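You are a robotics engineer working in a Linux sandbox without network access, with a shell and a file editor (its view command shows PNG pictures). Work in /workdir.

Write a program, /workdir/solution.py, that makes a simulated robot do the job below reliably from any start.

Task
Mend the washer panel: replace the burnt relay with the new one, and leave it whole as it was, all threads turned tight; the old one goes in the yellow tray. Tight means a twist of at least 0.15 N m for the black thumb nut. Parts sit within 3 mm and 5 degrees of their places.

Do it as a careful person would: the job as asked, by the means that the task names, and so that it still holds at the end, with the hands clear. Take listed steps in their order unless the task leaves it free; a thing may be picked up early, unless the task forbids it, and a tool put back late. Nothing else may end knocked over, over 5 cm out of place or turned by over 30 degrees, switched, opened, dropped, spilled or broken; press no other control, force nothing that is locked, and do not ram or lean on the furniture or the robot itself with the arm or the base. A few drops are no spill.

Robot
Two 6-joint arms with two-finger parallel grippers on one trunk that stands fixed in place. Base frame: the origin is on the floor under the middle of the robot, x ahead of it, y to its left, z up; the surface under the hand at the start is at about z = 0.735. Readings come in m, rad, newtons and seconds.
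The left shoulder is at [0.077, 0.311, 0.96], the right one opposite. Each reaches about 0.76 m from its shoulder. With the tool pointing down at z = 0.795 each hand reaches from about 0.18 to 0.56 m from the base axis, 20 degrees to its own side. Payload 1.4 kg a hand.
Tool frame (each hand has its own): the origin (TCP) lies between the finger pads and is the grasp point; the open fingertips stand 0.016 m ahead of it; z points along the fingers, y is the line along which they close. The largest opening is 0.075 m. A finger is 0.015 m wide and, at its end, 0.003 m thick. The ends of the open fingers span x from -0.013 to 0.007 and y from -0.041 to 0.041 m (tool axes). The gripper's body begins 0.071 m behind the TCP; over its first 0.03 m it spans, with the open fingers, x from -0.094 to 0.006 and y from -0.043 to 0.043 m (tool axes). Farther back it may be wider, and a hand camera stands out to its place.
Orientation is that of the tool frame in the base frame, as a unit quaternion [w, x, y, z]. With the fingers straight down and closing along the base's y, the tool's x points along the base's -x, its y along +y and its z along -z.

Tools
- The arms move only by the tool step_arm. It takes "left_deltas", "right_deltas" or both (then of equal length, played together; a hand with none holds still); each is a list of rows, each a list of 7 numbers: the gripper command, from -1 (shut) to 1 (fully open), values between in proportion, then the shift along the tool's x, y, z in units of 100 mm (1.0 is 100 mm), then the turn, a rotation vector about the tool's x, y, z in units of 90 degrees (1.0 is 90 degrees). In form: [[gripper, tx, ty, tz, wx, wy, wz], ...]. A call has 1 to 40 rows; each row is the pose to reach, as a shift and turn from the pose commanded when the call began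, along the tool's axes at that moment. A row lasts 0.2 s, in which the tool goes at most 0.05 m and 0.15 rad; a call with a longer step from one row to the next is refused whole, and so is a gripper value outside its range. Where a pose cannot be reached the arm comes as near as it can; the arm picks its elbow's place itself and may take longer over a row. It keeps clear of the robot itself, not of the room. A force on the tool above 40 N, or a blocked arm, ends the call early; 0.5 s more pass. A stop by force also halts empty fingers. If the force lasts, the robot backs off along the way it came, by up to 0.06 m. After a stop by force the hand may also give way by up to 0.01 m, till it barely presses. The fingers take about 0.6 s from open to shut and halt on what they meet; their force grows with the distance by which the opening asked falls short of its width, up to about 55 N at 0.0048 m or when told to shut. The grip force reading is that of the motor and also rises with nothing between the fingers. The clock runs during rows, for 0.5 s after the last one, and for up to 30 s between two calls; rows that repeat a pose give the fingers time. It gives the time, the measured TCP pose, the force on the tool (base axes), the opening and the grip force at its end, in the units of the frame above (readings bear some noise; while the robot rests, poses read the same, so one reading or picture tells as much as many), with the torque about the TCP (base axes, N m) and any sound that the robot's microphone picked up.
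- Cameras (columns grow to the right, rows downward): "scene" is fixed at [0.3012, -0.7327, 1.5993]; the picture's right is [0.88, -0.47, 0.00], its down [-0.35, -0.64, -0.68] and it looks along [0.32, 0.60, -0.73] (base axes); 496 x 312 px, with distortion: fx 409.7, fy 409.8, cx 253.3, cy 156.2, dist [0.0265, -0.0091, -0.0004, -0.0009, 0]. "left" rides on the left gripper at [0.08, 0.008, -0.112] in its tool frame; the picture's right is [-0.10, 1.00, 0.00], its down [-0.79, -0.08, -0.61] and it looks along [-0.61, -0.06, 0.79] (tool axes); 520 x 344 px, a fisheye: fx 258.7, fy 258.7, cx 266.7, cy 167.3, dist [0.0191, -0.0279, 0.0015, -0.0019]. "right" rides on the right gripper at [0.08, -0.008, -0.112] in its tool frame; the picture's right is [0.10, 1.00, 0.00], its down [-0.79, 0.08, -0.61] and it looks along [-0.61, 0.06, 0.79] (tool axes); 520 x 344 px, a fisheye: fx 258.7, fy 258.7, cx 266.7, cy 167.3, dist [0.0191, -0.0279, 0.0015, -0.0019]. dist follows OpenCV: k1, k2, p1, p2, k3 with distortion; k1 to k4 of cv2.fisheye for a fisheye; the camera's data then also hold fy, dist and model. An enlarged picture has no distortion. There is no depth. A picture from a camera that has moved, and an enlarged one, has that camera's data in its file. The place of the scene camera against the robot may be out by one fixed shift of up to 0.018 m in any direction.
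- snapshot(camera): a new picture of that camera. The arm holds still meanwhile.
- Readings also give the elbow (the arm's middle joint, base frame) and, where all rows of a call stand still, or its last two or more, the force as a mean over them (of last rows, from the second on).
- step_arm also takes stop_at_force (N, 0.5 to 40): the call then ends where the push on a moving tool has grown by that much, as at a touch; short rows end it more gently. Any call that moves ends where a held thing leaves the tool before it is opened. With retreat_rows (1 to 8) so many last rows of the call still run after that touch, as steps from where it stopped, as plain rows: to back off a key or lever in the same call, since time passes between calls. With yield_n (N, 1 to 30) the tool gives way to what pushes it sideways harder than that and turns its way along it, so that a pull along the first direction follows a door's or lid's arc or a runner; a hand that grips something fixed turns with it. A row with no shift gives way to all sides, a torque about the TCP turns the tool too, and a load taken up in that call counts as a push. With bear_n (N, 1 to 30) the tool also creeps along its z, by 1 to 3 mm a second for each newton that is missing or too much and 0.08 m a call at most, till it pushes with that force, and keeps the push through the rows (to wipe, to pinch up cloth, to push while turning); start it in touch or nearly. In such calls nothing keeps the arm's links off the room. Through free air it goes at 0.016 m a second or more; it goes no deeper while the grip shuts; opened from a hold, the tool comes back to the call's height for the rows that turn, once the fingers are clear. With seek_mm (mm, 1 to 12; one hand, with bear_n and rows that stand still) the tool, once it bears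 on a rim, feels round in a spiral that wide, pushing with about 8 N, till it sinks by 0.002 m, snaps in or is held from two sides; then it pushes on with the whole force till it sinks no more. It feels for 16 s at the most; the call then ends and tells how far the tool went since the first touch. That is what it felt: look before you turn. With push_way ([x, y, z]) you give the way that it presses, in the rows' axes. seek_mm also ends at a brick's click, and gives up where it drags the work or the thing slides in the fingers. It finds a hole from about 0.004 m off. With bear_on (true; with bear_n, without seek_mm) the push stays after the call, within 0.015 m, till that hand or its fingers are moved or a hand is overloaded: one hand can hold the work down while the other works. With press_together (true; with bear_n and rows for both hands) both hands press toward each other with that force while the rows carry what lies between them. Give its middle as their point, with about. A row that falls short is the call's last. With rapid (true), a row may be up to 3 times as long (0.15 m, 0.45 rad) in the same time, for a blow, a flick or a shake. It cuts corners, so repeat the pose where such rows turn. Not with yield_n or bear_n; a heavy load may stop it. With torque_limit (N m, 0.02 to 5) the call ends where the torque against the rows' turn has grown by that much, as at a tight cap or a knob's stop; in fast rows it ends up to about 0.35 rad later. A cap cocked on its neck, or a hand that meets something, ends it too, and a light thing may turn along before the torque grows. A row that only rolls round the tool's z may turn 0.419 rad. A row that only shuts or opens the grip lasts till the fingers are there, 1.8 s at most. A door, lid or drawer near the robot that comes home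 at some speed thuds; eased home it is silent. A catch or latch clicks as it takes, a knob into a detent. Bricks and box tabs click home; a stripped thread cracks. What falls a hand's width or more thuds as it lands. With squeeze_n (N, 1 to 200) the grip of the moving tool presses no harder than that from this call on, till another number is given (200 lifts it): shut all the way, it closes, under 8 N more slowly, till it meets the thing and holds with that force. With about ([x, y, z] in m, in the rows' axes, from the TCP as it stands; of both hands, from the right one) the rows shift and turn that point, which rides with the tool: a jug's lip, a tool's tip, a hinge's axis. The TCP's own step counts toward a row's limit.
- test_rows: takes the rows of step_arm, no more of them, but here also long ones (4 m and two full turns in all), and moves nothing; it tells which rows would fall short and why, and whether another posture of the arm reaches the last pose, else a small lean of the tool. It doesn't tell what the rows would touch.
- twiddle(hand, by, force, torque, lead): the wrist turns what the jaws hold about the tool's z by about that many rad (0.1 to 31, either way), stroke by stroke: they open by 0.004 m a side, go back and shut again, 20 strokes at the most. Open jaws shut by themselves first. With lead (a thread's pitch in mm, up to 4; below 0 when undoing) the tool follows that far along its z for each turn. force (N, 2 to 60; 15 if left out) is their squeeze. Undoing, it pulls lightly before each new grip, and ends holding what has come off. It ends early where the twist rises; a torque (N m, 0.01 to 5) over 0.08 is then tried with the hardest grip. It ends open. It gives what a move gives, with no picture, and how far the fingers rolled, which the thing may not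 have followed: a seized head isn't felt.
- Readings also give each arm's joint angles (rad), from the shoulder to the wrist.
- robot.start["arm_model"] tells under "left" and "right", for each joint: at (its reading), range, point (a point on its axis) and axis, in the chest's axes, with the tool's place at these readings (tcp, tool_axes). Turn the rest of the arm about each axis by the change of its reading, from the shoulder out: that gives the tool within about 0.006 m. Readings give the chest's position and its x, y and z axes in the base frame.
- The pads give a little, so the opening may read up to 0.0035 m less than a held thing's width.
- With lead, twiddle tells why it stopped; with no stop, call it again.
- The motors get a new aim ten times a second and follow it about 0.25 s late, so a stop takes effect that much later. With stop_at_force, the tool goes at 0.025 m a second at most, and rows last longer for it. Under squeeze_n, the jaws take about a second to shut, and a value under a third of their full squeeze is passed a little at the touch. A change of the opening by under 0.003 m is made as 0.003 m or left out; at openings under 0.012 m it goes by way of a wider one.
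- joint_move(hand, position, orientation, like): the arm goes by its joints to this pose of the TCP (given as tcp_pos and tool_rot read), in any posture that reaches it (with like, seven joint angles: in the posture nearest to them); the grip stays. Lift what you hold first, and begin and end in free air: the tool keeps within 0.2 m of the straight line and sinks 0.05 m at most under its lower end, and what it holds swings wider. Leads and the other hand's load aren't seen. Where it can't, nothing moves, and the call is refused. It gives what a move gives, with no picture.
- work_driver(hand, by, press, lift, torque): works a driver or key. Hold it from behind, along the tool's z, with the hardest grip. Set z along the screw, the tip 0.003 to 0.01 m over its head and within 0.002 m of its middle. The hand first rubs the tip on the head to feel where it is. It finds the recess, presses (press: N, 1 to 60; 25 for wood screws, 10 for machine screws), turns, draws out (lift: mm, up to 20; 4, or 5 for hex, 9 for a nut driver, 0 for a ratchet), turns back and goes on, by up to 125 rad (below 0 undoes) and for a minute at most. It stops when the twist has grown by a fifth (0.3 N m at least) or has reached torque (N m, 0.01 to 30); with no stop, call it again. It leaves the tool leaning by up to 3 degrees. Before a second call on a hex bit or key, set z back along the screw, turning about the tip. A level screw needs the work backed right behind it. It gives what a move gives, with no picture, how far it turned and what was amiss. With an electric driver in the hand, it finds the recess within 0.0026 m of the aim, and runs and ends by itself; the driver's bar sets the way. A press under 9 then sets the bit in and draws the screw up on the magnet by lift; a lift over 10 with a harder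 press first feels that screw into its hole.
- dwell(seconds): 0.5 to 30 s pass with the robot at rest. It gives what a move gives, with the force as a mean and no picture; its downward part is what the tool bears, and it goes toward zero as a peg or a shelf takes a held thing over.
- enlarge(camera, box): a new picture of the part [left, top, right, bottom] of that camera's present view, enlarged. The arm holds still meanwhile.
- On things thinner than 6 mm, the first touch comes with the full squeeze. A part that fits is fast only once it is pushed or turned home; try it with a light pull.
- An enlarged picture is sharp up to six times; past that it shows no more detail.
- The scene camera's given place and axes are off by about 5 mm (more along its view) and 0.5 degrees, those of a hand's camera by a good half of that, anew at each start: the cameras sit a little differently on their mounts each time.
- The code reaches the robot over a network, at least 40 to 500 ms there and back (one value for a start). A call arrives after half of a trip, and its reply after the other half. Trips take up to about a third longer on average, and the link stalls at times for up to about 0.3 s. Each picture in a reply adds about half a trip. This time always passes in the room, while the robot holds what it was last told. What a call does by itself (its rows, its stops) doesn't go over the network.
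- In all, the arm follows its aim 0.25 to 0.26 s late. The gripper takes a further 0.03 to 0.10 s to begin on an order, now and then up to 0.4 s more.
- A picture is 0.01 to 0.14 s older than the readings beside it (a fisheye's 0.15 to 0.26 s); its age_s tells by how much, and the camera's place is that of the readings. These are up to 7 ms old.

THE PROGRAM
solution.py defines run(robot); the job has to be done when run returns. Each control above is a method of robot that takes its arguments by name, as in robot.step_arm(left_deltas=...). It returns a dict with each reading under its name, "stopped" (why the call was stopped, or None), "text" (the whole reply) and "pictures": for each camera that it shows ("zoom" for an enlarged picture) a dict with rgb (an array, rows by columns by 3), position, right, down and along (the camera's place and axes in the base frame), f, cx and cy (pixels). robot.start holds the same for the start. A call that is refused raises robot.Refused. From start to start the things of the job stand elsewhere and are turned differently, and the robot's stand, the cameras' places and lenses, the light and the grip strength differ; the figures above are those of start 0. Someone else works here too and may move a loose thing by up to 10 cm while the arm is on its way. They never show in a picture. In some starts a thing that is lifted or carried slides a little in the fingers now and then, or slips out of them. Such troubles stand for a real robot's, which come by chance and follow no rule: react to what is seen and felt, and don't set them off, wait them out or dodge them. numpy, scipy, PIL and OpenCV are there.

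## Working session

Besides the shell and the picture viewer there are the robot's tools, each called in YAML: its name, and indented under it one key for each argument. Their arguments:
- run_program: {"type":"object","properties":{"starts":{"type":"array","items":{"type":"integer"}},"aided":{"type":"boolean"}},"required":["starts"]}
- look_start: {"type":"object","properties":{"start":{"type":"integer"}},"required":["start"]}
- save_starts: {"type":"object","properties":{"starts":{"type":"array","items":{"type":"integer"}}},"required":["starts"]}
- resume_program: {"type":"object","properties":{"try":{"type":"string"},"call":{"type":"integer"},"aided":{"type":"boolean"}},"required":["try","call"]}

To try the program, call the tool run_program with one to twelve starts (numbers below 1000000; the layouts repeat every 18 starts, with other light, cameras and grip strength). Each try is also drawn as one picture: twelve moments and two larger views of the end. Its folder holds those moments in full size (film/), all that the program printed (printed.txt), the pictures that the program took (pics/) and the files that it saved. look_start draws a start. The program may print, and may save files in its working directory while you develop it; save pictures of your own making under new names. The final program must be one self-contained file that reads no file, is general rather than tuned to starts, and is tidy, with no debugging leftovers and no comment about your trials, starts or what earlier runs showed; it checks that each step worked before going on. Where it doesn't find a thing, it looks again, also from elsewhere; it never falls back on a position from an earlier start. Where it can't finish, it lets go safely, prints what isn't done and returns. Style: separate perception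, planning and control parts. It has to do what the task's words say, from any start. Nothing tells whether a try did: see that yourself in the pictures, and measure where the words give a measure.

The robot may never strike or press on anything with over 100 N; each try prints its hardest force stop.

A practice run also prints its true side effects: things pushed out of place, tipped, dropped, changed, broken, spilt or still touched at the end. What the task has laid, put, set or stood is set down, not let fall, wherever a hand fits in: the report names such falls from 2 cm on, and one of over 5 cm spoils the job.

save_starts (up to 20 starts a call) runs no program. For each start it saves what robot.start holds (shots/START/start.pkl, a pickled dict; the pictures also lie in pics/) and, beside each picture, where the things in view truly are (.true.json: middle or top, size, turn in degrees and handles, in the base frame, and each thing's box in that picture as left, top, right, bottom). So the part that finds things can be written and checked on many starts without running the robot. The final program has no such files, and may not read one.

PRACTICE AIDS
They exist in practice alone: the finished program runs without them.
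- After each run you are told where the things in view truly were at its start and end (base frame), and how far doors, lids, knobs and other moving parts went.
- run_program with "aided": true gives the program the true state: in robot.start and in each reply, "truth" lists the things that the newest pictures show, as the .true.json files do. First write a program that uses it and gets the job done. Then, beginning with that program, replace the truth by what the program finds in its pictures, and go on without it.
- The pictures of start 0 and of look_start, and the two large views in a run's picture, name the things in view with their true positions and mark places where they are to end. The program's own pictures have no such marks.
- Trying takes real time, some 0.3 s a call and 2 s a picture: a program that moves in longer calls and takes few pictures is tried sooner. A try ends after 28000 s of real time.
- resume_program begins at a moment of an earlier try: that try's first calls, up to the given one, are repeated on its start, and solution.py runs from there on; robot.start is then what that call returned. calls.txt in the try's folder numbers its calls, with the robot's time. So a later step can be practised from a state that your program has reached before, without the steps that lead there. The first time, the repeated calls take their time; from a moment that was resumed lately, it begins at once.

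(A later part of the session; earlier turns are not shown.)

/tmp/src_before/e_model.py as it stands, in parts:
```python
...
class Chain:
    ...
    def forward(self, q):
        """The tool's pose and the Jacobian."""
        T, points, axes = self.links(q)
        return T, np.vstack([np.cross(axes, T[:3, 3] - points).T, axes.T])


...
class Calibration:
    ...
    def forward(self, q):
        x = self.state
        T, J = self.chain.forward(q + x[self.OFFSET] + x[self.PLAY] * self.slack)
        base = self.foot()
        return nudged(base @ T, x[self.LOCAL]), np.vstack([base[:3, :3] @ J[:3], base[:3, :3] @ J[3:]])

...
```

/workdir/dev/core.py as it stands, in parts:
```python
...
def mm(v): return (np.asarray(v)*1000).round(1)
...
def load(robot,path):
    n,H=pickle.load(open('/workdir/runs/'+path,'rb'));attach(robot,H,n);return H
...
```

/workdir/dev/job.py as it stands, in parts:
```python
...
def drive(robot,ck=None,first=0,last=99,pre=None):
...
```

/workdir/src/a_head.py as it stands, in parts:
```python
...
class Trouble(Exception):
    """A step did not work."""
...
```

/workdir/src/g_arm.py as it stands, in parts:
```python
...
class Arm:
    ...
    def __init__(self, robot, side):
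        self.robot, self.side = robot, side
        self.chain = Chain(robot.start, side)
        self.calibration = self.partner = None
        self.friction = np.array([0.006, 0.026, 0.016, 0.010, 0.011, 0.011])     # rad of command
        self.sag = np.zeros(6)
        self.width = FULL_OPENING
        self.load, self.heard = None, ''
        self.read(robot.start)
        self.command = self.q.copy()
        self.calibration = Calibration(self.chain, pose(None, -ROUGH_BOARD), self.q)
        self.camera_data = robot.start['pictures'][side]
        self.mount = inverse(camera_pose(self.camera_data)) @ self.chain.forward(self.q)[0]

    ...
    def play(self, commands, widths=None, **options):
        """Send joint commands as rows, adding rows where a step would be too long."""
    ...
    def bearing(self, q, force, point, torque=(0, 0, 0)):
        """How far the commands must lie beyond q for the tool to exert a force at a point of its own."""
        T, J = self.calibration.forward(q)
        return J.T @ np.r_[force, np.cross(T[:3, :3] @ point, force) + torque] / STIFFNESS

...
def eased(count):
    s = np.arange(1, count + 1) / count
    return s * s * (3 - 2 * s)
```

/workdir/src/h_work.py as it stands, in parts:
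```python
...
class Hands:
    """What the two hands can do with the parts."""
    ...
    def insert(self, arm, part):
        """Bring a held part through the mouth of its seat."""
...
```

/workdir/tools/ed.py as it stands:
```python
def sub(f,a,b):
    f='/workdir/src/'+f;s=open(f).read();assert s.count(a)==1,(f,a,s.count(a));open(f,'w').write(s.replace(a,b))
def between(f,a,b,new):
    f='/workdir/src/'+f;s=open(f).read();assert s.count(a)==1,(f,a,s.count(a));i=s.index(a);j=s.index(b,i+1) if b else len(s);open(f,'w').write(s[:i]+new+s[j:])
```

```bash
cd /workdir; python3 - <<'E'
import sys;sys.path.insert(0,'/workdir/dev')
from core import *
L=pickle.load(open('runs/033_start1/log.pkl','rb'))
for e in L:
    if 27<=e['n']<=36:
        r=e['r'];print(e['n'],'L',mm(r['left_tcp_pos']),np.round(r['left_ft_force']),np.array(r['left_joint angles'])[JOINTS],'R',np.round(r['right_ft_force']),np.round(r['right_torque'],2),np.array(r['right_joint angles'])[JOINTS],r['right_finger_force'])
print({k:v for k,v in L[30]['r'].items() if k not in('truth','pictures')})
L=pickle.load(open('runs/033_start5/log.pkl','rb'))
for e in L:
    if 168<=e['n']<=180 and e['kind']=='step_arm':
        r=e['r'];print(e['n'],'R',mm(r['right_tcp_pos']),np.round(r['right_ft_force']),np.array(r['right_joint angles'])[JOINTS],'L',np.round(r['left_ft_force']),r.get('heard',''))
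E
grep -v "^  File\|^    [a-z~^]\|^ *[~^]" runs/033_start5/printed.txt | cut -c1-150 | sed -n 8,200p | grep -v "refit housing\|######\ res\|checkpoint"
```

```text
27 L [528.9 112.2 784.8] [-7.  4. 31.] [0.227 0.925 1.344 0.524 1.241 0.599] R [4. 2. 1.] [-0.02  0.02  0.01] [0.639 0.998 1.054 0.567 1.63  0.131] 0.2
28 L [529.2 112.1 784.7] [-8.  3. 32.] [0.227 0.925 1.346 0.52  1.241 0.599] R [-2. -2. -0.] [0.05 0.09 0.05] [0.639 0.998 1.056 0.565 1.632 0.131] 45.5
29 L [529.3 112.1 784.7] [-7.  4. 30.] [0.227 0.925 1.346 0.518 1.241 0.599] R [ 4.  2. -4.] [-0.01  0.08  0.02] [0.637 0.995 1.054 0.567 1.634 0.131] 45.5
30 L [529.3 112.1 784.8] [-6.  3. 32.] [0.227 0.925 1.346 0.518 1.241 0.599] R [ 2.  1. -8.] [ 0.11 -0.03  0.01] [0.637 0.993 1.054 0.567 1.635 0.131] 45.9
31 L [531.2 110.  792.6] [-2.  1.  5.] [0.225 0.913 1.342 0.522 1.225 0.6  ] R [0. 0. 1.] [-0.03  0.01  0.01] [0.637 0.997 1.054 0.567 1.632 0.131] 46.0
32 L [531.1 109.3 794.3] [-1.  1.  0.] [0.223 0.911 1.342 0.524 1.216 0.6  ] R [ 0.  0. -2.] [ 0.08 -0.08 -0.03] [0.637 0.997 1.056 0.569 1.632 0.131] 45.3
33 L [531.6 109.2 796. ] [-0.  0.  1.] [0.222 0.909 1.34  0.524 1.206 0.6  ] R [ 2.  2. -4.] [ 0.07 -0.1   0.02] [0.635 0.995 1.045 0.578 1.634 0.129] 45.8
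34 L [534.8 110.2 803. ] [-0.  0.  1.] [0.216 0.897 1.339 0.522 1.197 0.6  ] R [ 0.  1. -4.] [-0.03 -0.16 -0.04] [0.635 0.976 1.045 0.565 1.644 0.115] 46.1
35 L [535.  110.2 803.4] [-0.  2.  0.] [0.215 0.897 1.339 0.522 1.194 0.6  ] R [1. 0. 2.] [-0.02 -0.11  0.04] [0.639 0.958 1.049 0.552 1.644 0.12 ] 45.9
36 L [551.5 100.5 915.6] [-2. -0. -4.] [0.154 0.78  1.23  0.614 0.915 0.63 ] R [1. 0. 3.] [-0.02 -0.09  0.03] [0.639 0.958 1.051 0.552 1.644 0.12 ] 45.6
{'stopped': 'stopped in row 2 (right hand): the arm was blocked; the commanded pose is now the measured one', 'time_s': 71.3, 'left_tcp_pos': [0.5312, 0.11, 0.7926], 'left_tool_rot': [0.095, -0.15, 0.958, -0.226], 'left_ft_force': [-1.6, 0.8, 4.7], 'left_torque': [0.04, -0.12, 0.03], 'left_opening': 0.0, 'left_finger_force': 41.5, 'left_joint angles': [0.225, 0.913, 0.0, 1.342, 0.522, 1.225, 0.6], 'left_elbow': [0.2831, 0.2492, 1.121], 'right_tcp_pos': [0.52, 0.0343, 0.8129], 'right_tool_rot': [0.25, -0.234, 0.937, 0.069], 'right_ft_force': [0.5, 0.3, 0.6], 'right_torque': [-0.03, 0.01, 0.01], 'right_opening': 0.031, 'right_finger_force': 46.0, 'right_joint angles': [0.637, 0.997, 0.0, 1.054, 0.567, 1.632, 0.131], 'right_elbow': [0.254, -0.1561, 1.103], "right joints allow a turn about the tool's z of": [1.92, -2.269], 'chest position': [-0.0003, 0.0001, 0.96], 'chest axes': [[1.0, 0.0, 0.0002], [0.0, 1.0, 0.0], [-0.0002, 0.0, 1.0]], 'stops so far': 1, 'stopped in row 2 (right hand)': 'the arm was blocked; the commanded pose is now the measured one'}
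169 R [541.2 -74.7 792.6] [-5. -2. -0.] [0.361 1.204 0.698 1.005 1.36  0.127] L [-0.  0.  1.] 
170 R [539.2 -75.7 787.8] [2. 1. 3.] [0.361 1.199 0.726 0.988 1.358 0.12 ] L [-0. -0. -1.] 
171 R [539.2 -76.8 786.1] [7. 2. 6.] [0.361 1.197 0.733 0.983 1.363 0.12 ] L [0. 0. 0.] 
172 R [538.8 -75.9 787.9] [7. 2. 3.] [0.361 1.196 0.733 0.984 1.358 0.12 ] L [-0.  0. -0.] 
173 R [538.8 -75.9 787.9] [6. 2. 3.] [0.361 1.196 0.733 0.984 1.358 0.12 ] L [ 4. -4. -5.] 
174 R [538.9 -75.9 788. ] [6. 2. 3.] [0.361 1.196 0.733 0.983 1.358 0.12 ] L [ 4. -3. -8.] 
175 R [539.  -76.  787.9] [6. 2. 2.] [0.361 1.194 0.735 0.983 1.358 0.12 ] L [ 0.  0. -3.] pop
176 R [539.  -76.  787.9] [6. 2. 3.] [0.361 1.194 0.735 0.983 1.358 0.12 ] L [ 2. -2.  0.] 
177 R [538.5 -75.9 787.9] [10.  3.  5.] [0.361 1.19  0.744 0.977 1.358 0.12 ] L [ 2. -2.  1.] 
178 R [534.9 -78.1 796.1] [-5. -1. -1.] [0.36  1.192 0.707 1.033 1.356 0.12 ] L [ 3. -1. -0.] 
179 R [ 519.8 -128.5  803.5] [ 9.  2. -1.] [0.278 1.031 0.99  0.955 1.344 0.037] L [ 2. -2.  1.] 
180 R [ 286.3 -354.2  918.2] [ 2.  0. -0.] [-0.192 -0.028  2.089  1.005  1.56  -0.271] L [ 2. -2. -0.] 
  [16] look r n=182 s=0.97 [ 23.2  -5.6   5.1  -1.2 -11.   -2.7]
     spot tray True (array([   1.9, -254.6,    7.4]), 0) true ([0.0, -255.0, 9.0], 0.0, 0)
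  [20] look l n=321 s=0.97 [ 1.1 -0.1  0.8  0.2 -0.2  0.5]
     spot new relay True (array([-46.7, 320.3,   9.3]), -35) true ([-46.0, 319.0, 8.0], -35.0, 0)
###### 1 pull the knob off
  [25] look r n=806 s=0.98 [-3.7 -1.   0.6 -0.7  6.1 -2.5]
     trim True 1 [-1.6 -0.4 -0.6] -> [ 0.3 -0.1  0.1] [-3. -6.  4.]
  [30] look l n=362 s=0.91 [-2.4  1.5 -1.4 -1.4  9.  -3.2]
     trim True 1 [ 1.7 -2.7 -5.1] -> [-0.7 -0.9 -1.2] [1. 3. 3.]
 [33] hold_down   o 0.0
 [34] close knob True o 0.03 [  0.1 -66.3  45. ] ([1.0, -66.0, 45.0], 0.0, 0)
   [39] step_arm: None {'heard': 'pop'}
 [40] pull  True o 0.03
 [49] let_go knob  o 0.0462 [-128.1  -61.3    0. ] ([-128.0, -63.0, 0.0], 0.0, 0)
###### 2 undo the right nut
  [52] look r n=437 s=0.82 [-1.   0.4  0.1 -1.1 -1.2 -1.7]
     trim True 3 [-3.2 -1.4 -1.1] -> [-0.2 -0.8  1.4] [ 1. -5.  3.]
 [72] spin right nut  o 0.0418 [   0.1 -122.1   45. ] ([1.0, -123.0, 51.0], -159.0, 0)
  [75] look r n=476 s=0.83 [ 0.4 -0.6 -1.3 -2.9 -0.7 -2.3]
     offset right nut [ -0.3   0.1   7.1  -6.4 -17.7   0. ] s=0.90 ([1.0, -123.0, 51.0], -159.0, 0)
  [78] look r n=667 s=0.81 [-1.  -0.7 -1.6  1.1  5.   6.1]
 [80] close right nut True o 0.0237 [   0.4 -121.8   51. ] ([1.0, -123.0, 51.0], -159.0, 0)
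 [81] lift_out right nut True o 0.0237 [  -1.6 -122.4   63.8] ([-1.0, -123.0, 63.0], -159.0, 1)
 [86] let_go right nut  o 0.0399 [-128.  -152.3    0. ] ([-129.0, -153.0, 0.0], -159.0, 0)
###### 3 undo the left nut
  [90] look l n=379 s=0.49 LOST
     refit fascia n=4 s=0.01 [0. 0. 0. 0. 0. 0.] at [-0. -0. 21.]
     trim False 4 [ 3.8 -4.1 -0.5] -> [ 0.1 -0.1 -2.4] [ 6. 12.  3.]
 [114] spin left nut  o 0.0418 [ -0.4 122.   45. ] ([0.0, 122.0, 51.0], 159.0, 0)
  [117] look l n=577 s=0.73 [ -0.1  -0.8  -2.1   7.1  19.2 -12.4]
     offset left nut [  1.2   0.1   6.7 -14.5  17.1   0.5] s=0.89 ([0.0, 122.0, 51.0], 159.0, 0)
  [120] look l n=765 s=0.79 [ 1.2  1.2  1.  -1.6  6.4  1.4]
     trim False 4 [ 1.7 -1.1  1.9] -> [-3.   1.4 -2.7] [ 5. 11. -1.]
 [126] close left nut True o 0.0237 [  0.2 122.2  51. ] ([0.0, 122.0, 51.0], 159.0, 0)
 [127] lift_out left nut True o 0.0237 [ -1.6 123.   63.9] ([-2.0, 123.0, 63.0], 159.0, 1)
 [132] let_go left nut  o 0.0397 [-127.4  153.     0. ] ([-126.0, 150.0, 0.0], 159.0, 0)
###### 4 lift the fascia off
  [135] look r n=222 s=0.89 [-2.7 -2.6 -1.5 -9.6 10.4  5.5]
     trim True 2 [-3.9  0.9 -1.9] -> [ 0.1  0.1 -1.3] [ 2. -5.  4.]
 [139] close fascia True o 0.0578 [ 0.1  0.6 21. ] ([1.0, 0.0, 21.0], 0.0, 0)
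 [140] lift_out fascia True o 0.0578 [ 0.4  1.2 35.4] ([-1.0, -1.0, 35.0], 0.0, 0)
 [145] let_go fascia  o 0.0737 [-204.4   -0.     0. ] ([-202.0, -1.0, 0.0], 0.0, 0)
###### 5 lift the hood off
  [149] look l n=1000 s=0.93 [ 0.4 -0.2 -0.2 -5.7 -2.3  0.2]
 [151] close hood True o 0.0328 [-0.  82.4 17. ] ([-1.0, 81.0, 16.0], 0.0, 0)
 [152] lift_out hood True o 0.0328 [-3.1 84.2 29.6] ([-4.0, 83.0, 28.0], 0.0, 1)
 [157] let_go hood  o 0.0487 [-125.6   86.1    0. ] ([-124.0, 83.0, -0.0], 0.0, 0)
###### 6 pull the burnt relay out
  [160] look l n=1054 s=0.95 [ 0.9  0.9  0.  -2.2 -1.5  3.2]
     trim False 4 [-0.2  0.5 -3.8] -> [ 1.3 -0.3  1.2] [-3. -0.  3.]
  [168] look r n=503 s=0.95 [-0.3 -0.8  0.  -0.7 -2.6 -0.5]
     trim True 1 [ 2.5  1.2 -8.8] -> [-0.   0.2  0.7] [ 1. -1.  4.]
   [171] step_arm: stopped in row 12 (right hand): the arm was blocked (hand on something outside); the commanded pose is now the measured one {}
 [171] hold_down   o 0.0004
 [172] close burnt relay True o 0.0199 [-0.2 81.6 19. ] ([0.0, 82.0, 20.0], 0.0, 0)
   [175] step_arm: None {'heard': 'pop'}
 [176] pull  True o 0.0199
 [185] let_go burnt relay  o 0.0359 [-129.5   10.8    0. ] ([-127.0, 7.0, -0.0], 0.0, 0)
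###### 7 put the burnt relay in the tray
  [188] look r n=186 s=0.97 [ 1.9  2.   2.2 -0.  -5.5  1.6]
     spot burnt relay True (array([-129.2,    7.6,    1.5]), 0) true ([-127.0, 7.0, -0.0], 0.0, 0)
     trim False 4 [3.9 2.3 7.1] -> [4.5 1.9 3.9] [ 10. -15.  -4.]
 [196] close burnt relay True o 0.0199 [-129.2    5.7    1.5] ([-127.0, 5.0, 0.0], 0.0, 0)
  [198] look r n=130 s=0.91 [ 0.1 -0.6  0.2  4.   0.5 -4.6]
     spot tray True (array([   1.9, -255.1,    8.4]), 0) true ([0.0, -255.0, 9.0], 0.0, 0)
 [204] let_go burnt relay  o 0.0359 [   0.1 -256.4   11.4] ([0.0, -256.0, 12.0], 0.0, 0)
  [205] look r n=135 s=0.94 [-1.1  1.3  0.1  3.   2.9  2. ]
     spot burnt relay True (array([  -1. , -256.6,   14.4]), 0) true ([0.0, -256.0, 12.0], 0.0, 0)
###### 8 plug the new relay in
  [209] look l n=165 s=0.94 [-2.7  0.3  0.7  5.8 -5.8  0.3]
     spot new relay True (array([-48.3, 321.3,  11.2]), -35) true ([-46.0, 319.0, 8.0], -35.0, 0)
     trim True 1 [ 0.  -1.3  0.3] -> [-0.1 -0.8  0.1] [ 1. -5.  1.]
 [213] close new relay True o 0.0199 [-48.  321.8  11.2] ([-46.0, 319.0, 10.0], -35.0, 0)
  [216] look l n=893 s=0.95 [ 0.  -0.3  0.1 -2.2 -4.3  3.5]
     refit new relay n=102 s=0.77 [ 1.8 -0.3 -1.1  1.1  9.2  0.2] at [ 1.  80.1 36.2]
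  [219] look l n=870 s=0.96 [-0.3 -0.  -0.6  0.6  1.3  0.2]
     refit new relay n=116 s=0.96 [ 0.2  0.2 -0.1 -0.3  0.4 -0.1] at [-0.3 82.  26.7]
     trim False 4 [ 1.  -0.7  0. ] -> [ 1.5 -1.   0.5] [  0. -11.   0.]
     trim True 2 [ 1.4 -1.   0.3] -> [-0.1 -0.3 -0.1] [ 4. -6. -1.]
 [228] lower new relay True o 0.0199 [-0.9 82.8 19.1] ([0.0, 81.0, 20.0], 0.0, 0)
  [230] look l n=850 s=0.95 [ 1.2 -1.   0.9 -2.3 -0.4  0.1]
     refit new relay n=61 s=0.94 [-0.3  0.1  0.2 -0.3 -0.1 -0.5] at [ 0.1 81.9 20.2]
   [237] step_arm: None {'heard': 'snap'}
 [238] push_home new relay True o 0.0199 [ 0.7 82.2 19.3] ([0.0, 81.0, 20.0], 0.0, 0)
 [241] let_go new relay  o 0.0359 [-0.1 81.9 19. ] ([0.0, 81.0, 20.0], 0.0, 0)
  [243] look l n=994 s=0.93 [-0.9  0.1 -0.5  1.4  1.7 -0.5]
     offset new relay [-0.3 -0.   0.2  3.6 -2.3 -3.4] s=0.57 ([0.0, 81.0, 20.0], 0.0, 0)
###### 9 put the hood back
  [245] look l n=247 s=0.93 [ 1.5 -2.5  1.6 -5.2 -4.2 -0.5]
     spot hood True (array([-123.5,   82.9,   -0.7]), 0) true ([-124.0, 83.0, -0.0], 0.0, 0)
     trim True 2 [-0.7  1.8 -1.5] -> [-0.1  0.8 -1.2] [ 2. -5. -3.]
 [251] close hood True o 0.0328 [-123.5   82.1   -0.7] ([-124.0, 81.0, 0.0], 0.0, 0)
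  [254] look l n=720 s=0.96 [-0.   0.3 -0.  -2.8  0.2  0.3]
     refit hood n=419 s=0.95 [ 0.2 -0.1  0.2 -1.1 -2.9  2.5] at [-0.3 78.  45. ]
  [257] look l n=774 s=0.97 [-0.6  0.3 -0.4 -0.9  0.7  1.6]
     refit hood n=450 s=0.98 [-0.1  0.1  0.1  2.  -0.8  1.2] at [-1.1 81.  27.2]
     trim False 4 [1.8 0.2 0. ] -> [ 0.8 -0.2 -0.2] [-6.  3.  0.]
     trim True 3 [ 0.8 -0.2 -0. ] -> [ 0.3 -0.3 -1.2] [-9.  2. -2.]
 [273] lower hood True o 0.0328 [ 0.7 82.  15.7] ([1.0, 81.0, 16.0], 0.0, 0)
  [275] look l n=723 s=0.98 [ 0.6 -0.8  0.5 -2.6 -1.5 -0.3]
     refit hood n=361 s=0.98 [-1.   0.2  0.8  0.7 -0.4  4.8] at [ 0.4 81.3 16.9]
 [278] let_go hood  o 0.0487 [-0.1 81.8 17. ] ([1.0, 81.0, 16.0], 0.0, 0)
  [280] look l n=866 s=0.97 [-0.3  0.7 -0.3  1.9 -0.4  0.7]
     offset hood [ 0.4 -0.5 -0.1  3.2  0.2  5.1] s=0.99 ([1.0, 81.0, 16.0], 0.0, 0)
###### 10 put the fascia back
  [283] look r n=82 s=0.94 LOST
     spot fascia True (array([-202.4,    0.7,   -1.3]), 0) true ([-202.0, -1.0, 0.0], 0.0, 0)
     trim False 4 [3.2 2.8 4.2] -> [1.8 1.5 2.8] [ 6. -8.  4.]
 [289] close fascia True o 0.0578 [-204.2    0.7   -1.3] ([-203.0, -1.0, 0.0], 0.0, 0)
  [291] look r n=2 s=1.00 LOST
     refit fascia n=229 s=0.86 [-0.1 -0.1 -0.8  2.3  0.2 -0.1] at [-1.1  1.4 73.1]
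  [293] look l n=244 s=0.93 [ 0.1 -1.1  0.3 -0.9 -4.  -1.8]
     refit fascia n=189 s=0.87 [ 0.7 -3.4 -0.3 -1.1  0.   0. ] at [-0.6 -2.  71.9]
  [295] look l n=192 s=0.96 [-0.2 -0.1 -0.1  0.3 -1.1 -0.1]
     refit fascia n=243 s=0.93 [-0.2 -0.3  0.4 -2.4  0.4 -0.6] at [ 1.6 -1.5 38.3]
     trim False 4 [-1.   1.4  0.2] -> [-0.4  1.8  1.1] [-0.  8.  2.]
     trim False 4 [-0.4  1.8  1.1] -> [-0.4  2.   0.9] [0. 7. 1.]
     trim False 4 [-0.4  2.   0.9] -> [-0.7  1.4  0.9] [-3.  9.  2.]
 [315] lower fascia False o 0.0578 [ 9.1  0.6 37.9] ([9.0, 4.0, 37.0], 0.0, 2)
  [318] look r n=0 s=0.00 LOST
     refit fascia n=168 s=0.60 [-0.7  0.2  0.4  9.9  5.6  2. ] at [-1.3 -0.2 38.1]
  [319] look l n=176 s=0.90 [-0.1 -0.6  0.3 -0.7 -2.1 -1.2]
     refit fascia n=253 s=0.93 [ -1.4   2.3  -0.6 -11.7  -1.1   1.3] at [-2.7  2.1 37.5]
  [321] look l n=181 s=0.97 [-0.1 -0.  -0.1  0.4 -0.3  0.1]
     refit fascia n=257 s=0.94 [ 0.8 -1.8  0.4  2.3 -0.6  0.3] at [-2.3  0.6 38.1]
     trim False 4 [ 3.  -0.5  0.4] -> [1.6 0.4 0. ] [ 4. -4. -2.]
     trim False 4 [1.6 0.4 0. ] -> [2.9 1.  3.9] [ 2. -1.  2.]
     trim False 4 [2.9 1.  3.9] -> [2.6 0.7 4.2] [ 1. -0.  1.]
 [337] lower fascia True o 0.0578 [-1.1 -0.6 21.2] ([1.0, 0.0, 21.0], 0.0, 0)
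  [338] look l n=192 s=0.97 [-0.2 -0.2  0.   0.8  0.3 -0.1]
     refit fascia n=258 s=0.95 [ 1.   0.4  0.5  4.3 -0.2 -1.9] at [-0.1 -0.1 21.7]
 [341] let_go fascia  o 0.0737 [-0.  -0.1 21. ] ([1.0, 0.0, 21.0], 0.0, 0)
  [342] look r n=181 s=0.85 [-0.3 -3.4 -0.4 -3.4  3.2  0.6]
     offset fascia [ 0.1  0.4 -0.3 -1.4  0.6 -0.8] s=0.87 ([1.0, 0.0, 21.0], 0.0, 0)
###### 11 do the left nut up
  [345] look l n=152 s=0.97 [-0.2 -0.   0.8 -0.4 -3.9  1.3]
     spot left nut True (array([-126.2,  149.6,    0.3]), 0) true ([-126.0, 150.0, 0.0], 159.0, 0)
 [352] close left nut True o 0.0235 [-126.5  149.1    0.3] ([-127.0, 150.0, 0.0], 160.0, 0)
  [355] look l n=609 s=0.76 [ 1.1  1.2 -0.3 -2.2  3.6 -0.3]
     refit left nut n=137 s=1.00 [ -1.2   0.7   0.8  -5.9 -20.6   0. ] at [ -2.2 120.4  65.7]
  [358] look l n=571 s=0.73 [-0.6  1.  -0.6 -0.7  0.3  0.8]
     refit left nut n=132 s=1.00 [-0.1  0.   0.  -1.1  0.   0. ] at [  2.  121.8  63.6]
     trim False 4 [-0.2  0.3 -1.6] -> [0.3 0.6 0. ] [-1. -3. -2.]
     trim False 4 [0.3 0.6 0. ] -> [-0.6  0.2 -0.2] [-4.  3. -3.]
     trim False 4 [-0.6  0.2 -0.2] -> [ 0.5  0.2 -0.1] [-5. -6. -2.]
 [372] lower left nut True o 0.0233 [  0.7 122.9  51.8] ([1.0, 122.0, 51.0], 162.0, 0)
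  [374] look l n=605 s=0.76 [-0.7 -0.3 -0.4  3.7 -5.8  2.4]
     refit left nut n=118 s=0.94 [ -0.4   0.2   0.3  -2.  -14.7   0.1] at [ -0.3 123.   51.7]
 [377] let_go left nut  o 0.0395 [  0.  122.8  51. ] ([1.0, 122.0, 51.0], 162.0, 0)
  [380] look l n=771 s=0.91 [-2.5  0.2 -0.1 -8.1 -3.8 -2.5]
     trim True 1 [-1.6  0.9 -0.7] -> [ 0.2 -0.4  1.5] [ 3. -5. -1.]
 [401] spin left nut  o 0.0422 [ -0.  122.6  51. ] ([1.0, 122.0, 45.0], 151.0, 0)
 [412] tighten left nut True o 0.0418 [ -0.  122.6  51. ] ([1.0, 122.0, 45.0], 146.0, 0)
  [415] look l n=565 s=0.81 [-2.2  1.  -0.3 -8.2 -0.1 -6.3]
     offset left nut [ -0.3  -0.1   1.3   8.3 -12.4   0. ] s=0.76 ([1.0, 122.0, 45.0], 146.0, 0)
###### 12 do the right nut up
  [418] look r n=87 s=0.92 LOST
     spot right nut True (array([-126.7, -155.3,    0.4]), 0) true ([-129.0, -153.0, 0.0], -159.0, 0)
     trim True 2 [2.  1.6 2.1] -> [0.2 0.4 0.6] [ 1. -2. -3.]
 [424] close right nut True o 0.0237 [-126.6 -155.6    0.4] ([-129.0, -153.0, 0.0], -159.0, 0)
  [427] look r n=450 s=0.76 [-1.5  3.1 -0.2  0.9 -7.8 -0. ]
     refit right nut n=118 s=0.94 [-0.6 -0.2 -0.8  2.3 -9.7  0.1] at [  -5.  -121.1   68. ]
  [430] look r n=458 s=0.74 [ 0.2 -1.7  0.2 -0.5 -3.8 -6.1]grep: warning: stray \ before white space
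```

```bash
cd /workdir; python3 - <<'E'
import sys;sys.path.insert(0,'tools')
from ed import *
sub('g_arm.py','''                self.command = self.q.copy()
            if self.load''','''                self.command, self.partner.command = self.q.copy(), self.partner.q.copy()
            if self.load''')
E
cat > solution.py <<'E'
import sys;sys.path.insert(0,'/workdir/dev')
from job import *
def test(self,arm):
    h=arm.partner;q=arm.q.copy();hq=h.q.copy();hc=h.command.copy()
    def hold():
        h.play([h.command+(hc-h.command)*s for s in np.linspace(.1,1,8)])
    def ramp(tag,d,scales):
        for s in scales:
            arm.heard=''
            ok=arm.play([q+arm.sag+d*s]*2)
            g=gap(arm.chain.forward(q+arm.sag+d*s)[0],arm.chain.forward(q)[0])
            print(tag,round(s,2),'lag',mm(d*s).round(),'gap',round(np.linalg.norm(g[:3]),3),round(np.linalg.norm(g[3:]),2),'moved',mm(arm.q-q).round(),'F',arm.force.round(),'hF',h.force.round(),ok,arm.heard,flush=True)
            if not ok or arm.heard: break
        if arm.heard: raise Trouble('popped')
        arm.play([arm.command+(q+arm.sag-arm.command)*s for s in eased(4)])
        if not ok: hold()
    up=arm.bearing(q,UP,TIP);E=np.eye(6)
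    print('sag',arm.sag,'up',mm(up))
    ramp('plain',up,np.arange(9,14.1,1))
    ramp('noJ4',up*(1-E[3]),np.arange(10,15.1,1))
    ramp('J4',-E[3],np.arange(.08,.3,.04))
    ramp('J3',-E[2],np.arange(.04,.13,.02))
    ramp('J2',-E[1],np.arange(.07,.16,.01))
    raise Trouble('end')
Hands.pull=test
Hands.release_hold=lambda *a:None
def run(robot): drive(robot,'033_start1/ck_1.pkl',1,1)
E
```

```text
(no output)
```

resume_program:
  try: "033_start1"
  call: 15
  aided: true

```text
start 1: the program crashed; ended at 110 s after 48 calls; force stops 0; side effects: cp fascia is still touched; cp knob is still touched; picture: runs/034_start1/film.png
truly, at the start (base frame, m): white fascia middle [0.53, 0.085, 0.768], turned -90.0 degrees; new relay middle [0.477, 0.386, 0.752], turned -54.0 degrees; black thumb nut middle [0.53, 0.207, 0.787], turned -90.0 degrees; black thumb nut middle [0.53, -0.037, 0.787], turned -90.0 degrees; programme knob middle [0.53, 0.019, 0.789], turned -90.0 degrees; scrap top [0.53, -0.17, 0.748], turned -90.0 degrees; yellow tray middle [0.53, -0.17, 0.755], turned -90.0 degrees; control panel housing middle [0.53, 0.085, 0.768], turned -90.0 degrees; panel kit board middle [0.53, 0.085, 0.743], turned -90.0 degrees; yellow towel middle [0.559, -0.387, 0.759], its own corners [[0.577, -0.303, 0.738], [0.633, -0.393, 0.74], [0.591, -0.537, 0.748], [0.582, -0.322, 0.775]], 24% lying open; blue t-shirt middle [0.576, 0.567, 0.781], its own corners (two of the hem, then the upper outer ends) [[0.619, 0.665, 0.737], [0.6, 0.633, 0.736], [0.536, 0.664, 0.766], [0.55, 0.663, 0.739]], the middle of its top edge [0.555, 0.508, 0.814], 12% lying open
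truly, at the end (base frame, m): white fascia middle [0.531, 0.084, 0.769], turned -90.0 degrees; new relay middle [0.478, 0.385, 0.752], turned -54.0 degrees; black thumb nut middle [0.531, 0.206, 0.787], turned -90.0 degrees; black thumb nut middle [0.53, -0.038, 0.788], turned -90.0 degrees; programme knob middle [0.53, 0.018, 0.79], turned -90.0 degrees; scrap top [0.531, -0.171, 0.748], turned -90.0 degrees; control panel housing middle [0.531, 0.084, 0.769], turned -90.0 degrees; panel kit board middle [0.531, 0.084, 0.743], turned -90.0 degrees; yellow tray middle [0.531, -0.171, 0.755], turned -90.0 degrees; control panel leaflet middle [0.814, -0.166, 0.868], turned -103.0 degrees; yellow towel middle [0.559, -0.387, 0.759], its own corners [[0.577, -0.303, 0.738], [0.633, -0.393, 0.74], [0.591, -0.537, 0.748], [0.582, -0.322, 0.775]], 24% lying open
  -0.   -0. -120.   -0.   -0.   -0.] gap 0.054 0.12 moved [ -2.  26. -74.  67.   5.   0.] F [-15. -12.  -8.] hF [-2.  2.  4.] True 
J2 0.07 lag [ -0. -70.  -0.  -0.  -0.  -0.] gap 0.041 0.07 moved [ -3.   4. -24.  24.   2.   1.] F [12.  9. -6.] hF [-1.  0.  2.] True 
J2 0.08 lag [ -0. -80.  -0.  -0.  -0.  -0.] gap 0.047 0.08 moved [ -2.   1. -19.  21.   4.   1.] F [11.  8. -7.] hF [-2.  1.  2.] True 
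J2 0.09 lag [ -0. -90.  -0.  -0.  -0.  -0.] gap 0.052 0.09 moved [ -2.  -2. -14.  18.   4.   1.] F [10.  8. -8.] hF [-2.  1.  3.] True 
J2 0.1 lag [  -0. -100.   -0.   -0.   -0.   -0.] gap 0.058 0.1 moved [ -2.  -3. -14.  18.   4.   1.] F [14. 11. -8.] hF [-1.  1.  3.] True 
J2 0.11 lag [  -0. -110.   -0.   -0.   -0.   -0.] gap 0.064 0.11 moved [-2. -9. -3.  9.  5.  1.] F [ 15.  12. -10.] hF [-1.  1.  3.] True 
J2 0.12 lag [  -0. -120.   -0.   -0.   -0.   -0.] gap 0.069 0.12 moved [ -2. -15.   7.   0.   5.   1.] F [ 16.  11. -12.] hF [-1.  1.  3.] True 
J2 0.13 lag [  -0. -130.   -0.   -0.   -0.   -0.] gap 0.075 0.13 moved [ -0. -16.   7.   2.   9.   1.] F [ 16.  12. -12.] hF [-0.  1.  4.] True 
J2 0.14 lag [  -0. -140.   -0.   -0.   -0.   -0.] gap 0.081 0.14 moved [ -1. -18.   8.   1.   9.   1.] F [ 15.  10. -14.] hF [-0.  1.  3.] True 
J2 0.15 lag [  -0. -150.   -0.   -0.   -0.   -0.] gap 0.087 0.15 moved [ -2. -20.  10.   1.   7.  -0.] F [  9.   7. -14.] hF [-2.  1.  3.] True 
Traceback (most recent call last):
  File "solution.py", line 27, in run
    def run(robot): drive(robot,'033_start1/ck_1.pkl',1,1)
                    ~~~~~^^^^^^^^^^^^^^^^^^^^^^^^^^^^^^^^^
  File "/workdir/dev/job.py", line 23, in drive
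    r=f(*a);print('###### result',r)
  File "/workdir/src/i_job.py", line 65, in remove
    arm = hands.take(self.arms_for(part), part, lambda: self.parking(part), self.yaws_for(part), holds)
  File "/workdir/src/h_work.py", line 148, in take
    if self.pull_off(arm, part, grip, holds) if holds and part.fitted else self.close(arm, part, grip):
       ~~~~~~~~~~~~~^^^^^^^^^^^^^^^^^^^^^^^^
  File "/workdir/src/h_work.py", line 229, in pull_off
    done = self.close(arm, part, grip) and self.pull(arm)
                                           ~~~~~~~~~^^^^^
  File "solution.py", line 24, in test
    raise Trouble('end')
core.Trouble: end
```

```bash
cd /workdir; cat > tools/last.sh <<'E'
#!/bin/bash
# last.sh [run] [width]
r=${1:-$(ls -d /workdir/runs/* | tail -1 | xargs basename)}
grep -v '^  File\|^    [a-z~^]\|^ *[~^]\|^Traceback\|^###### result\|^== check' /workdir/runs/$r/printed.txt | cut -c1-${2:-170}
E
tools/last.sh
```

```text
###### 1 pull the knob off
  [19] look r n=705 s=0.89 [ 12.2  -6.1  -0.4 -20.2  -4.2   1.5]
     trim True 2 [1.6 3.6 1.1] -> [0.6 0.6 0.2] [ 1. -1. -5.]
  [25] look l n=447 s=0.95 [-3.3  1.4 -0.2  0.8 11.8 -2.9]
     trim True 1 [ 3.9 -1.  -5.6] -> [ 1.4 -0.8  2.1] [  1. -15.  -2.]
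 [28] hold_down   o 0.0
 [29] close knob True o 0.031 [  0.3 -66.6  45. ] ([1.0, -66.0, 45.0], 0.0, 0)
sag [ 0.0012 -0.0018  0.0003 -0.003  -0.0001  0.0011] up [-0.1 -6.7 -3.9 -6.8  0.4 -0. ]
plain 9.0 lag [ -0. -60. -35. -61.   4.  -0.] gap 0.062 0.16 moved [-2. -6. -2.  1.  5.  0.] F [ 2.  1. -8.] hF [-7.  3. 31.] True 
plain 10.0 lag [ -0. -67. -39. -68.   4.  -0.] gap 0.069 0.18 moved [-2. -8.  1. -0.  5. -2.] F [ -8.  -6. -10.] hF [-8.  3. 31.] True 
plain 11.0 lag [ -1. -74. -43. -74.   4.  -0.] gap 0.076 0.2 moved [-2. -7. -2.  2.  5. -2.] F [ 1.  1. -9.] hF [-7.  5. 32.] True 
plain 12.0 lag [ -1. -80. -47. -81.   5.  -0.] gap 0.082 0.21 moved [-3. -8. -1.  0.  5. -2.] F [ -0.  -0. -11.] hF [-8.  4. 31.] True 
plain 13.0 lag [ -1. -87. -51. -88.   5.  -0.] gap 0.089 0.23 moved [-3. -9. -1.  2.  7. -2.] F [ -2.  -2. -12.] hF [-8.  4. 31.] True 
   [35] step_arm: stopped in row 2 (right hand): the arm was blocked; the commanded pose is now the measured one {}
plain 14.0 lag [ -1. -94. -55. -94.   6.  -0.] gap 0.096 0.25 moved [-2. -2. -1.  2.  4. -0.] F [1. 1. 0.] hF [-1.  1.  5.] False 
   [38] step_arm: stopped in row 1 (left hand): the arm was blocked (hand on something outside); the commanded pose is now the measured one {}
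noJ4 10.0 lag [ -0. -67. -39.  -0.   4.  -0.] gap 0.055 0.11 moved [-1. -0. -1.  1.  4.  0.] F [-0. -1.  2.] hF [-0.  1.  4.] False 
J4 0.08 lag [ -0.  -0.  -0. -80.  -0.  -0.] gap 0.021 0.08 moved [-1. -1.  2. -2.  4. -0.] F [-4. -2.  2.] hF [-2.  1.  4.] True 
J4 0.12 lag [  -0.   -0.   -0. -120.   -0.   -0.] gap 0.031 0.12 moved [-2. -1.  1. -3.  5.  0.] F [-4. -2.  2.] hF [-2.  1.  2.] True 
J4 0.16 lag [  -0.   -0.   -0. -160.   -0.   -0.] gap 0.04 0.16 moved [-0. -0. -1. -5.  7. -0.] F [3. 2. 4.] hF [-2.  1.  3.] True 
J4 0.2 lag [  -0.   -0.   -0. -200.   -0.   -0.] gap 0.05 0.2 moved [-1. -1.  0. -6.  7. -0.] F [0. 1. 5.] hF [-1.  1.  3.] True 
J4 0.24 lag [  -0.   -0.   -0. -240.   -0.   -0.] gap 0.06 0.24 moved [-1. -2.  3. -9.  9. -0.] F [-5. -5.  4.] hF [-1.  1.  2.] True 
J4 0.28 lag [  -0.   -0.   -0. -280.   -0.   -0.] gap 0.069 0.28 moved [ -1.  -1.   1. -11.   9.  -0.] F [1. 0. 6.] hF [-1.  0.  2.] True 
J3 0.04 lag [ -0.  -0. -40.  -0.  -0.  -0.] gap 0.019 0.04 moved [-1. -3.  3. -1.  4. -0.] F [-12. -10.  -5.] hF [-1.  1.  4.] True 
J3 0.06 lag [ -0.  -0. -60.  -0.  -0.  -0.] gap 0.028 0.06 moved [ -1.   3. -14.  14.   4.  -0.] F [-13. -10.  -4.] hF [-2.  1.  3.] True 
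J3 0.08 lag [ -0.  -0. -80.  -0.  -0.  -0.] gap 0.036 0.08 moved [ -1.   8. -27.  26.   5.   0.] F [-10.  -7.  -4.] hF [-2.  1.  4.] True 
J3 0.1 lag [  -0.   -0. -100.   -0.   -0.   -0.] gap 0.045 0.1 moved [ -2.  15. -46.  43.   5.   0.] F [-16. -10.  -7.] hF [-1.  1.  4.] True 
J3 0.12 lag [  -0.   -0. -120.   -0.   -0.   -0.] gap 0.054 0.12 moved [ -2.  26. -74.  67.   5.   0.] F [-15. -12.  -8.] hF [-2.  2.  4.] True 
J2 0.07 lag [ -0. -70.  -0.  -0.  -0.  -0.] gap 0.041 0.07 moved [ -3.   4. -24.  24.   2.   1.] F [12.  9. -6.] hF [-1.  0.  2.] True 
J2 0.08 lag [ -0. -80.  -0.  -0.  -0.  -0.] gap 0.047 0.08 moved [ -2.   1. -19.  21.   4.   1.] F [11.  8. -7.] hF [-2.  1.  2.] True 
J2 0.09 lag [ -0. -90.  -0.  -0.  -0.  -0.] gap 0.052 0.09 moved [ -2.  -2. -14.  18.   4.   1.] F [10.  8. -8.] hF [-2.  1.  3.] True 
J2 0.1 lag [  -0. -100.   -0.   -0.   -0.   -0.] gap 0.058 0.1 moved [ -2.  -3. -14.  18.   4.   1.] F [14. 11. -8.] hF [-1.  1.  3.] True 
J2 0.11 lag [  -0. -110.   -0.   -0.   -0.   -0.] gap 0.064 0.11 moved [-2. -9. -3.  9.  5.  1.] F [ 15.  12. -10.] hF [-1.  1.  3.] True 
J2 0.12 lag [  -0. -120.   -0.   -0.   -0.   -0.] gap 0.069 0.12 moved [ -2. -15.   7.   0.   5.   1.] F [ 16.  11. -12.] hF [-1.  1.  3.] True 
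J2 0.13 lag [  -0. -130.   -0.   -0.   -0.   -0.] gap 0.075 0.13 moved [ -0. -16.   7.   2.   9.   1.] F [ 16.  12. -12.] hF [-0.  1.  4.] True 
J2 0.14 lag [  -0. -140.   -0.   -0.   -0.   -0.] gap 0.081 0.14 moved [ -1. -18.   8.   1.   9.   1.] F [ 15.  10. -14.] hF [-0.  1.  3.] True 
J2 0.15 lag [  -0. -150.   -0.   -0.   -0.   -0.] gap 0.087 0.15 moved [ -2. -20.  10.   1.   7.  -0.] F [  9.   7. -14.] hF [-2.  1.  3.] True 
core.Trouble: end
```

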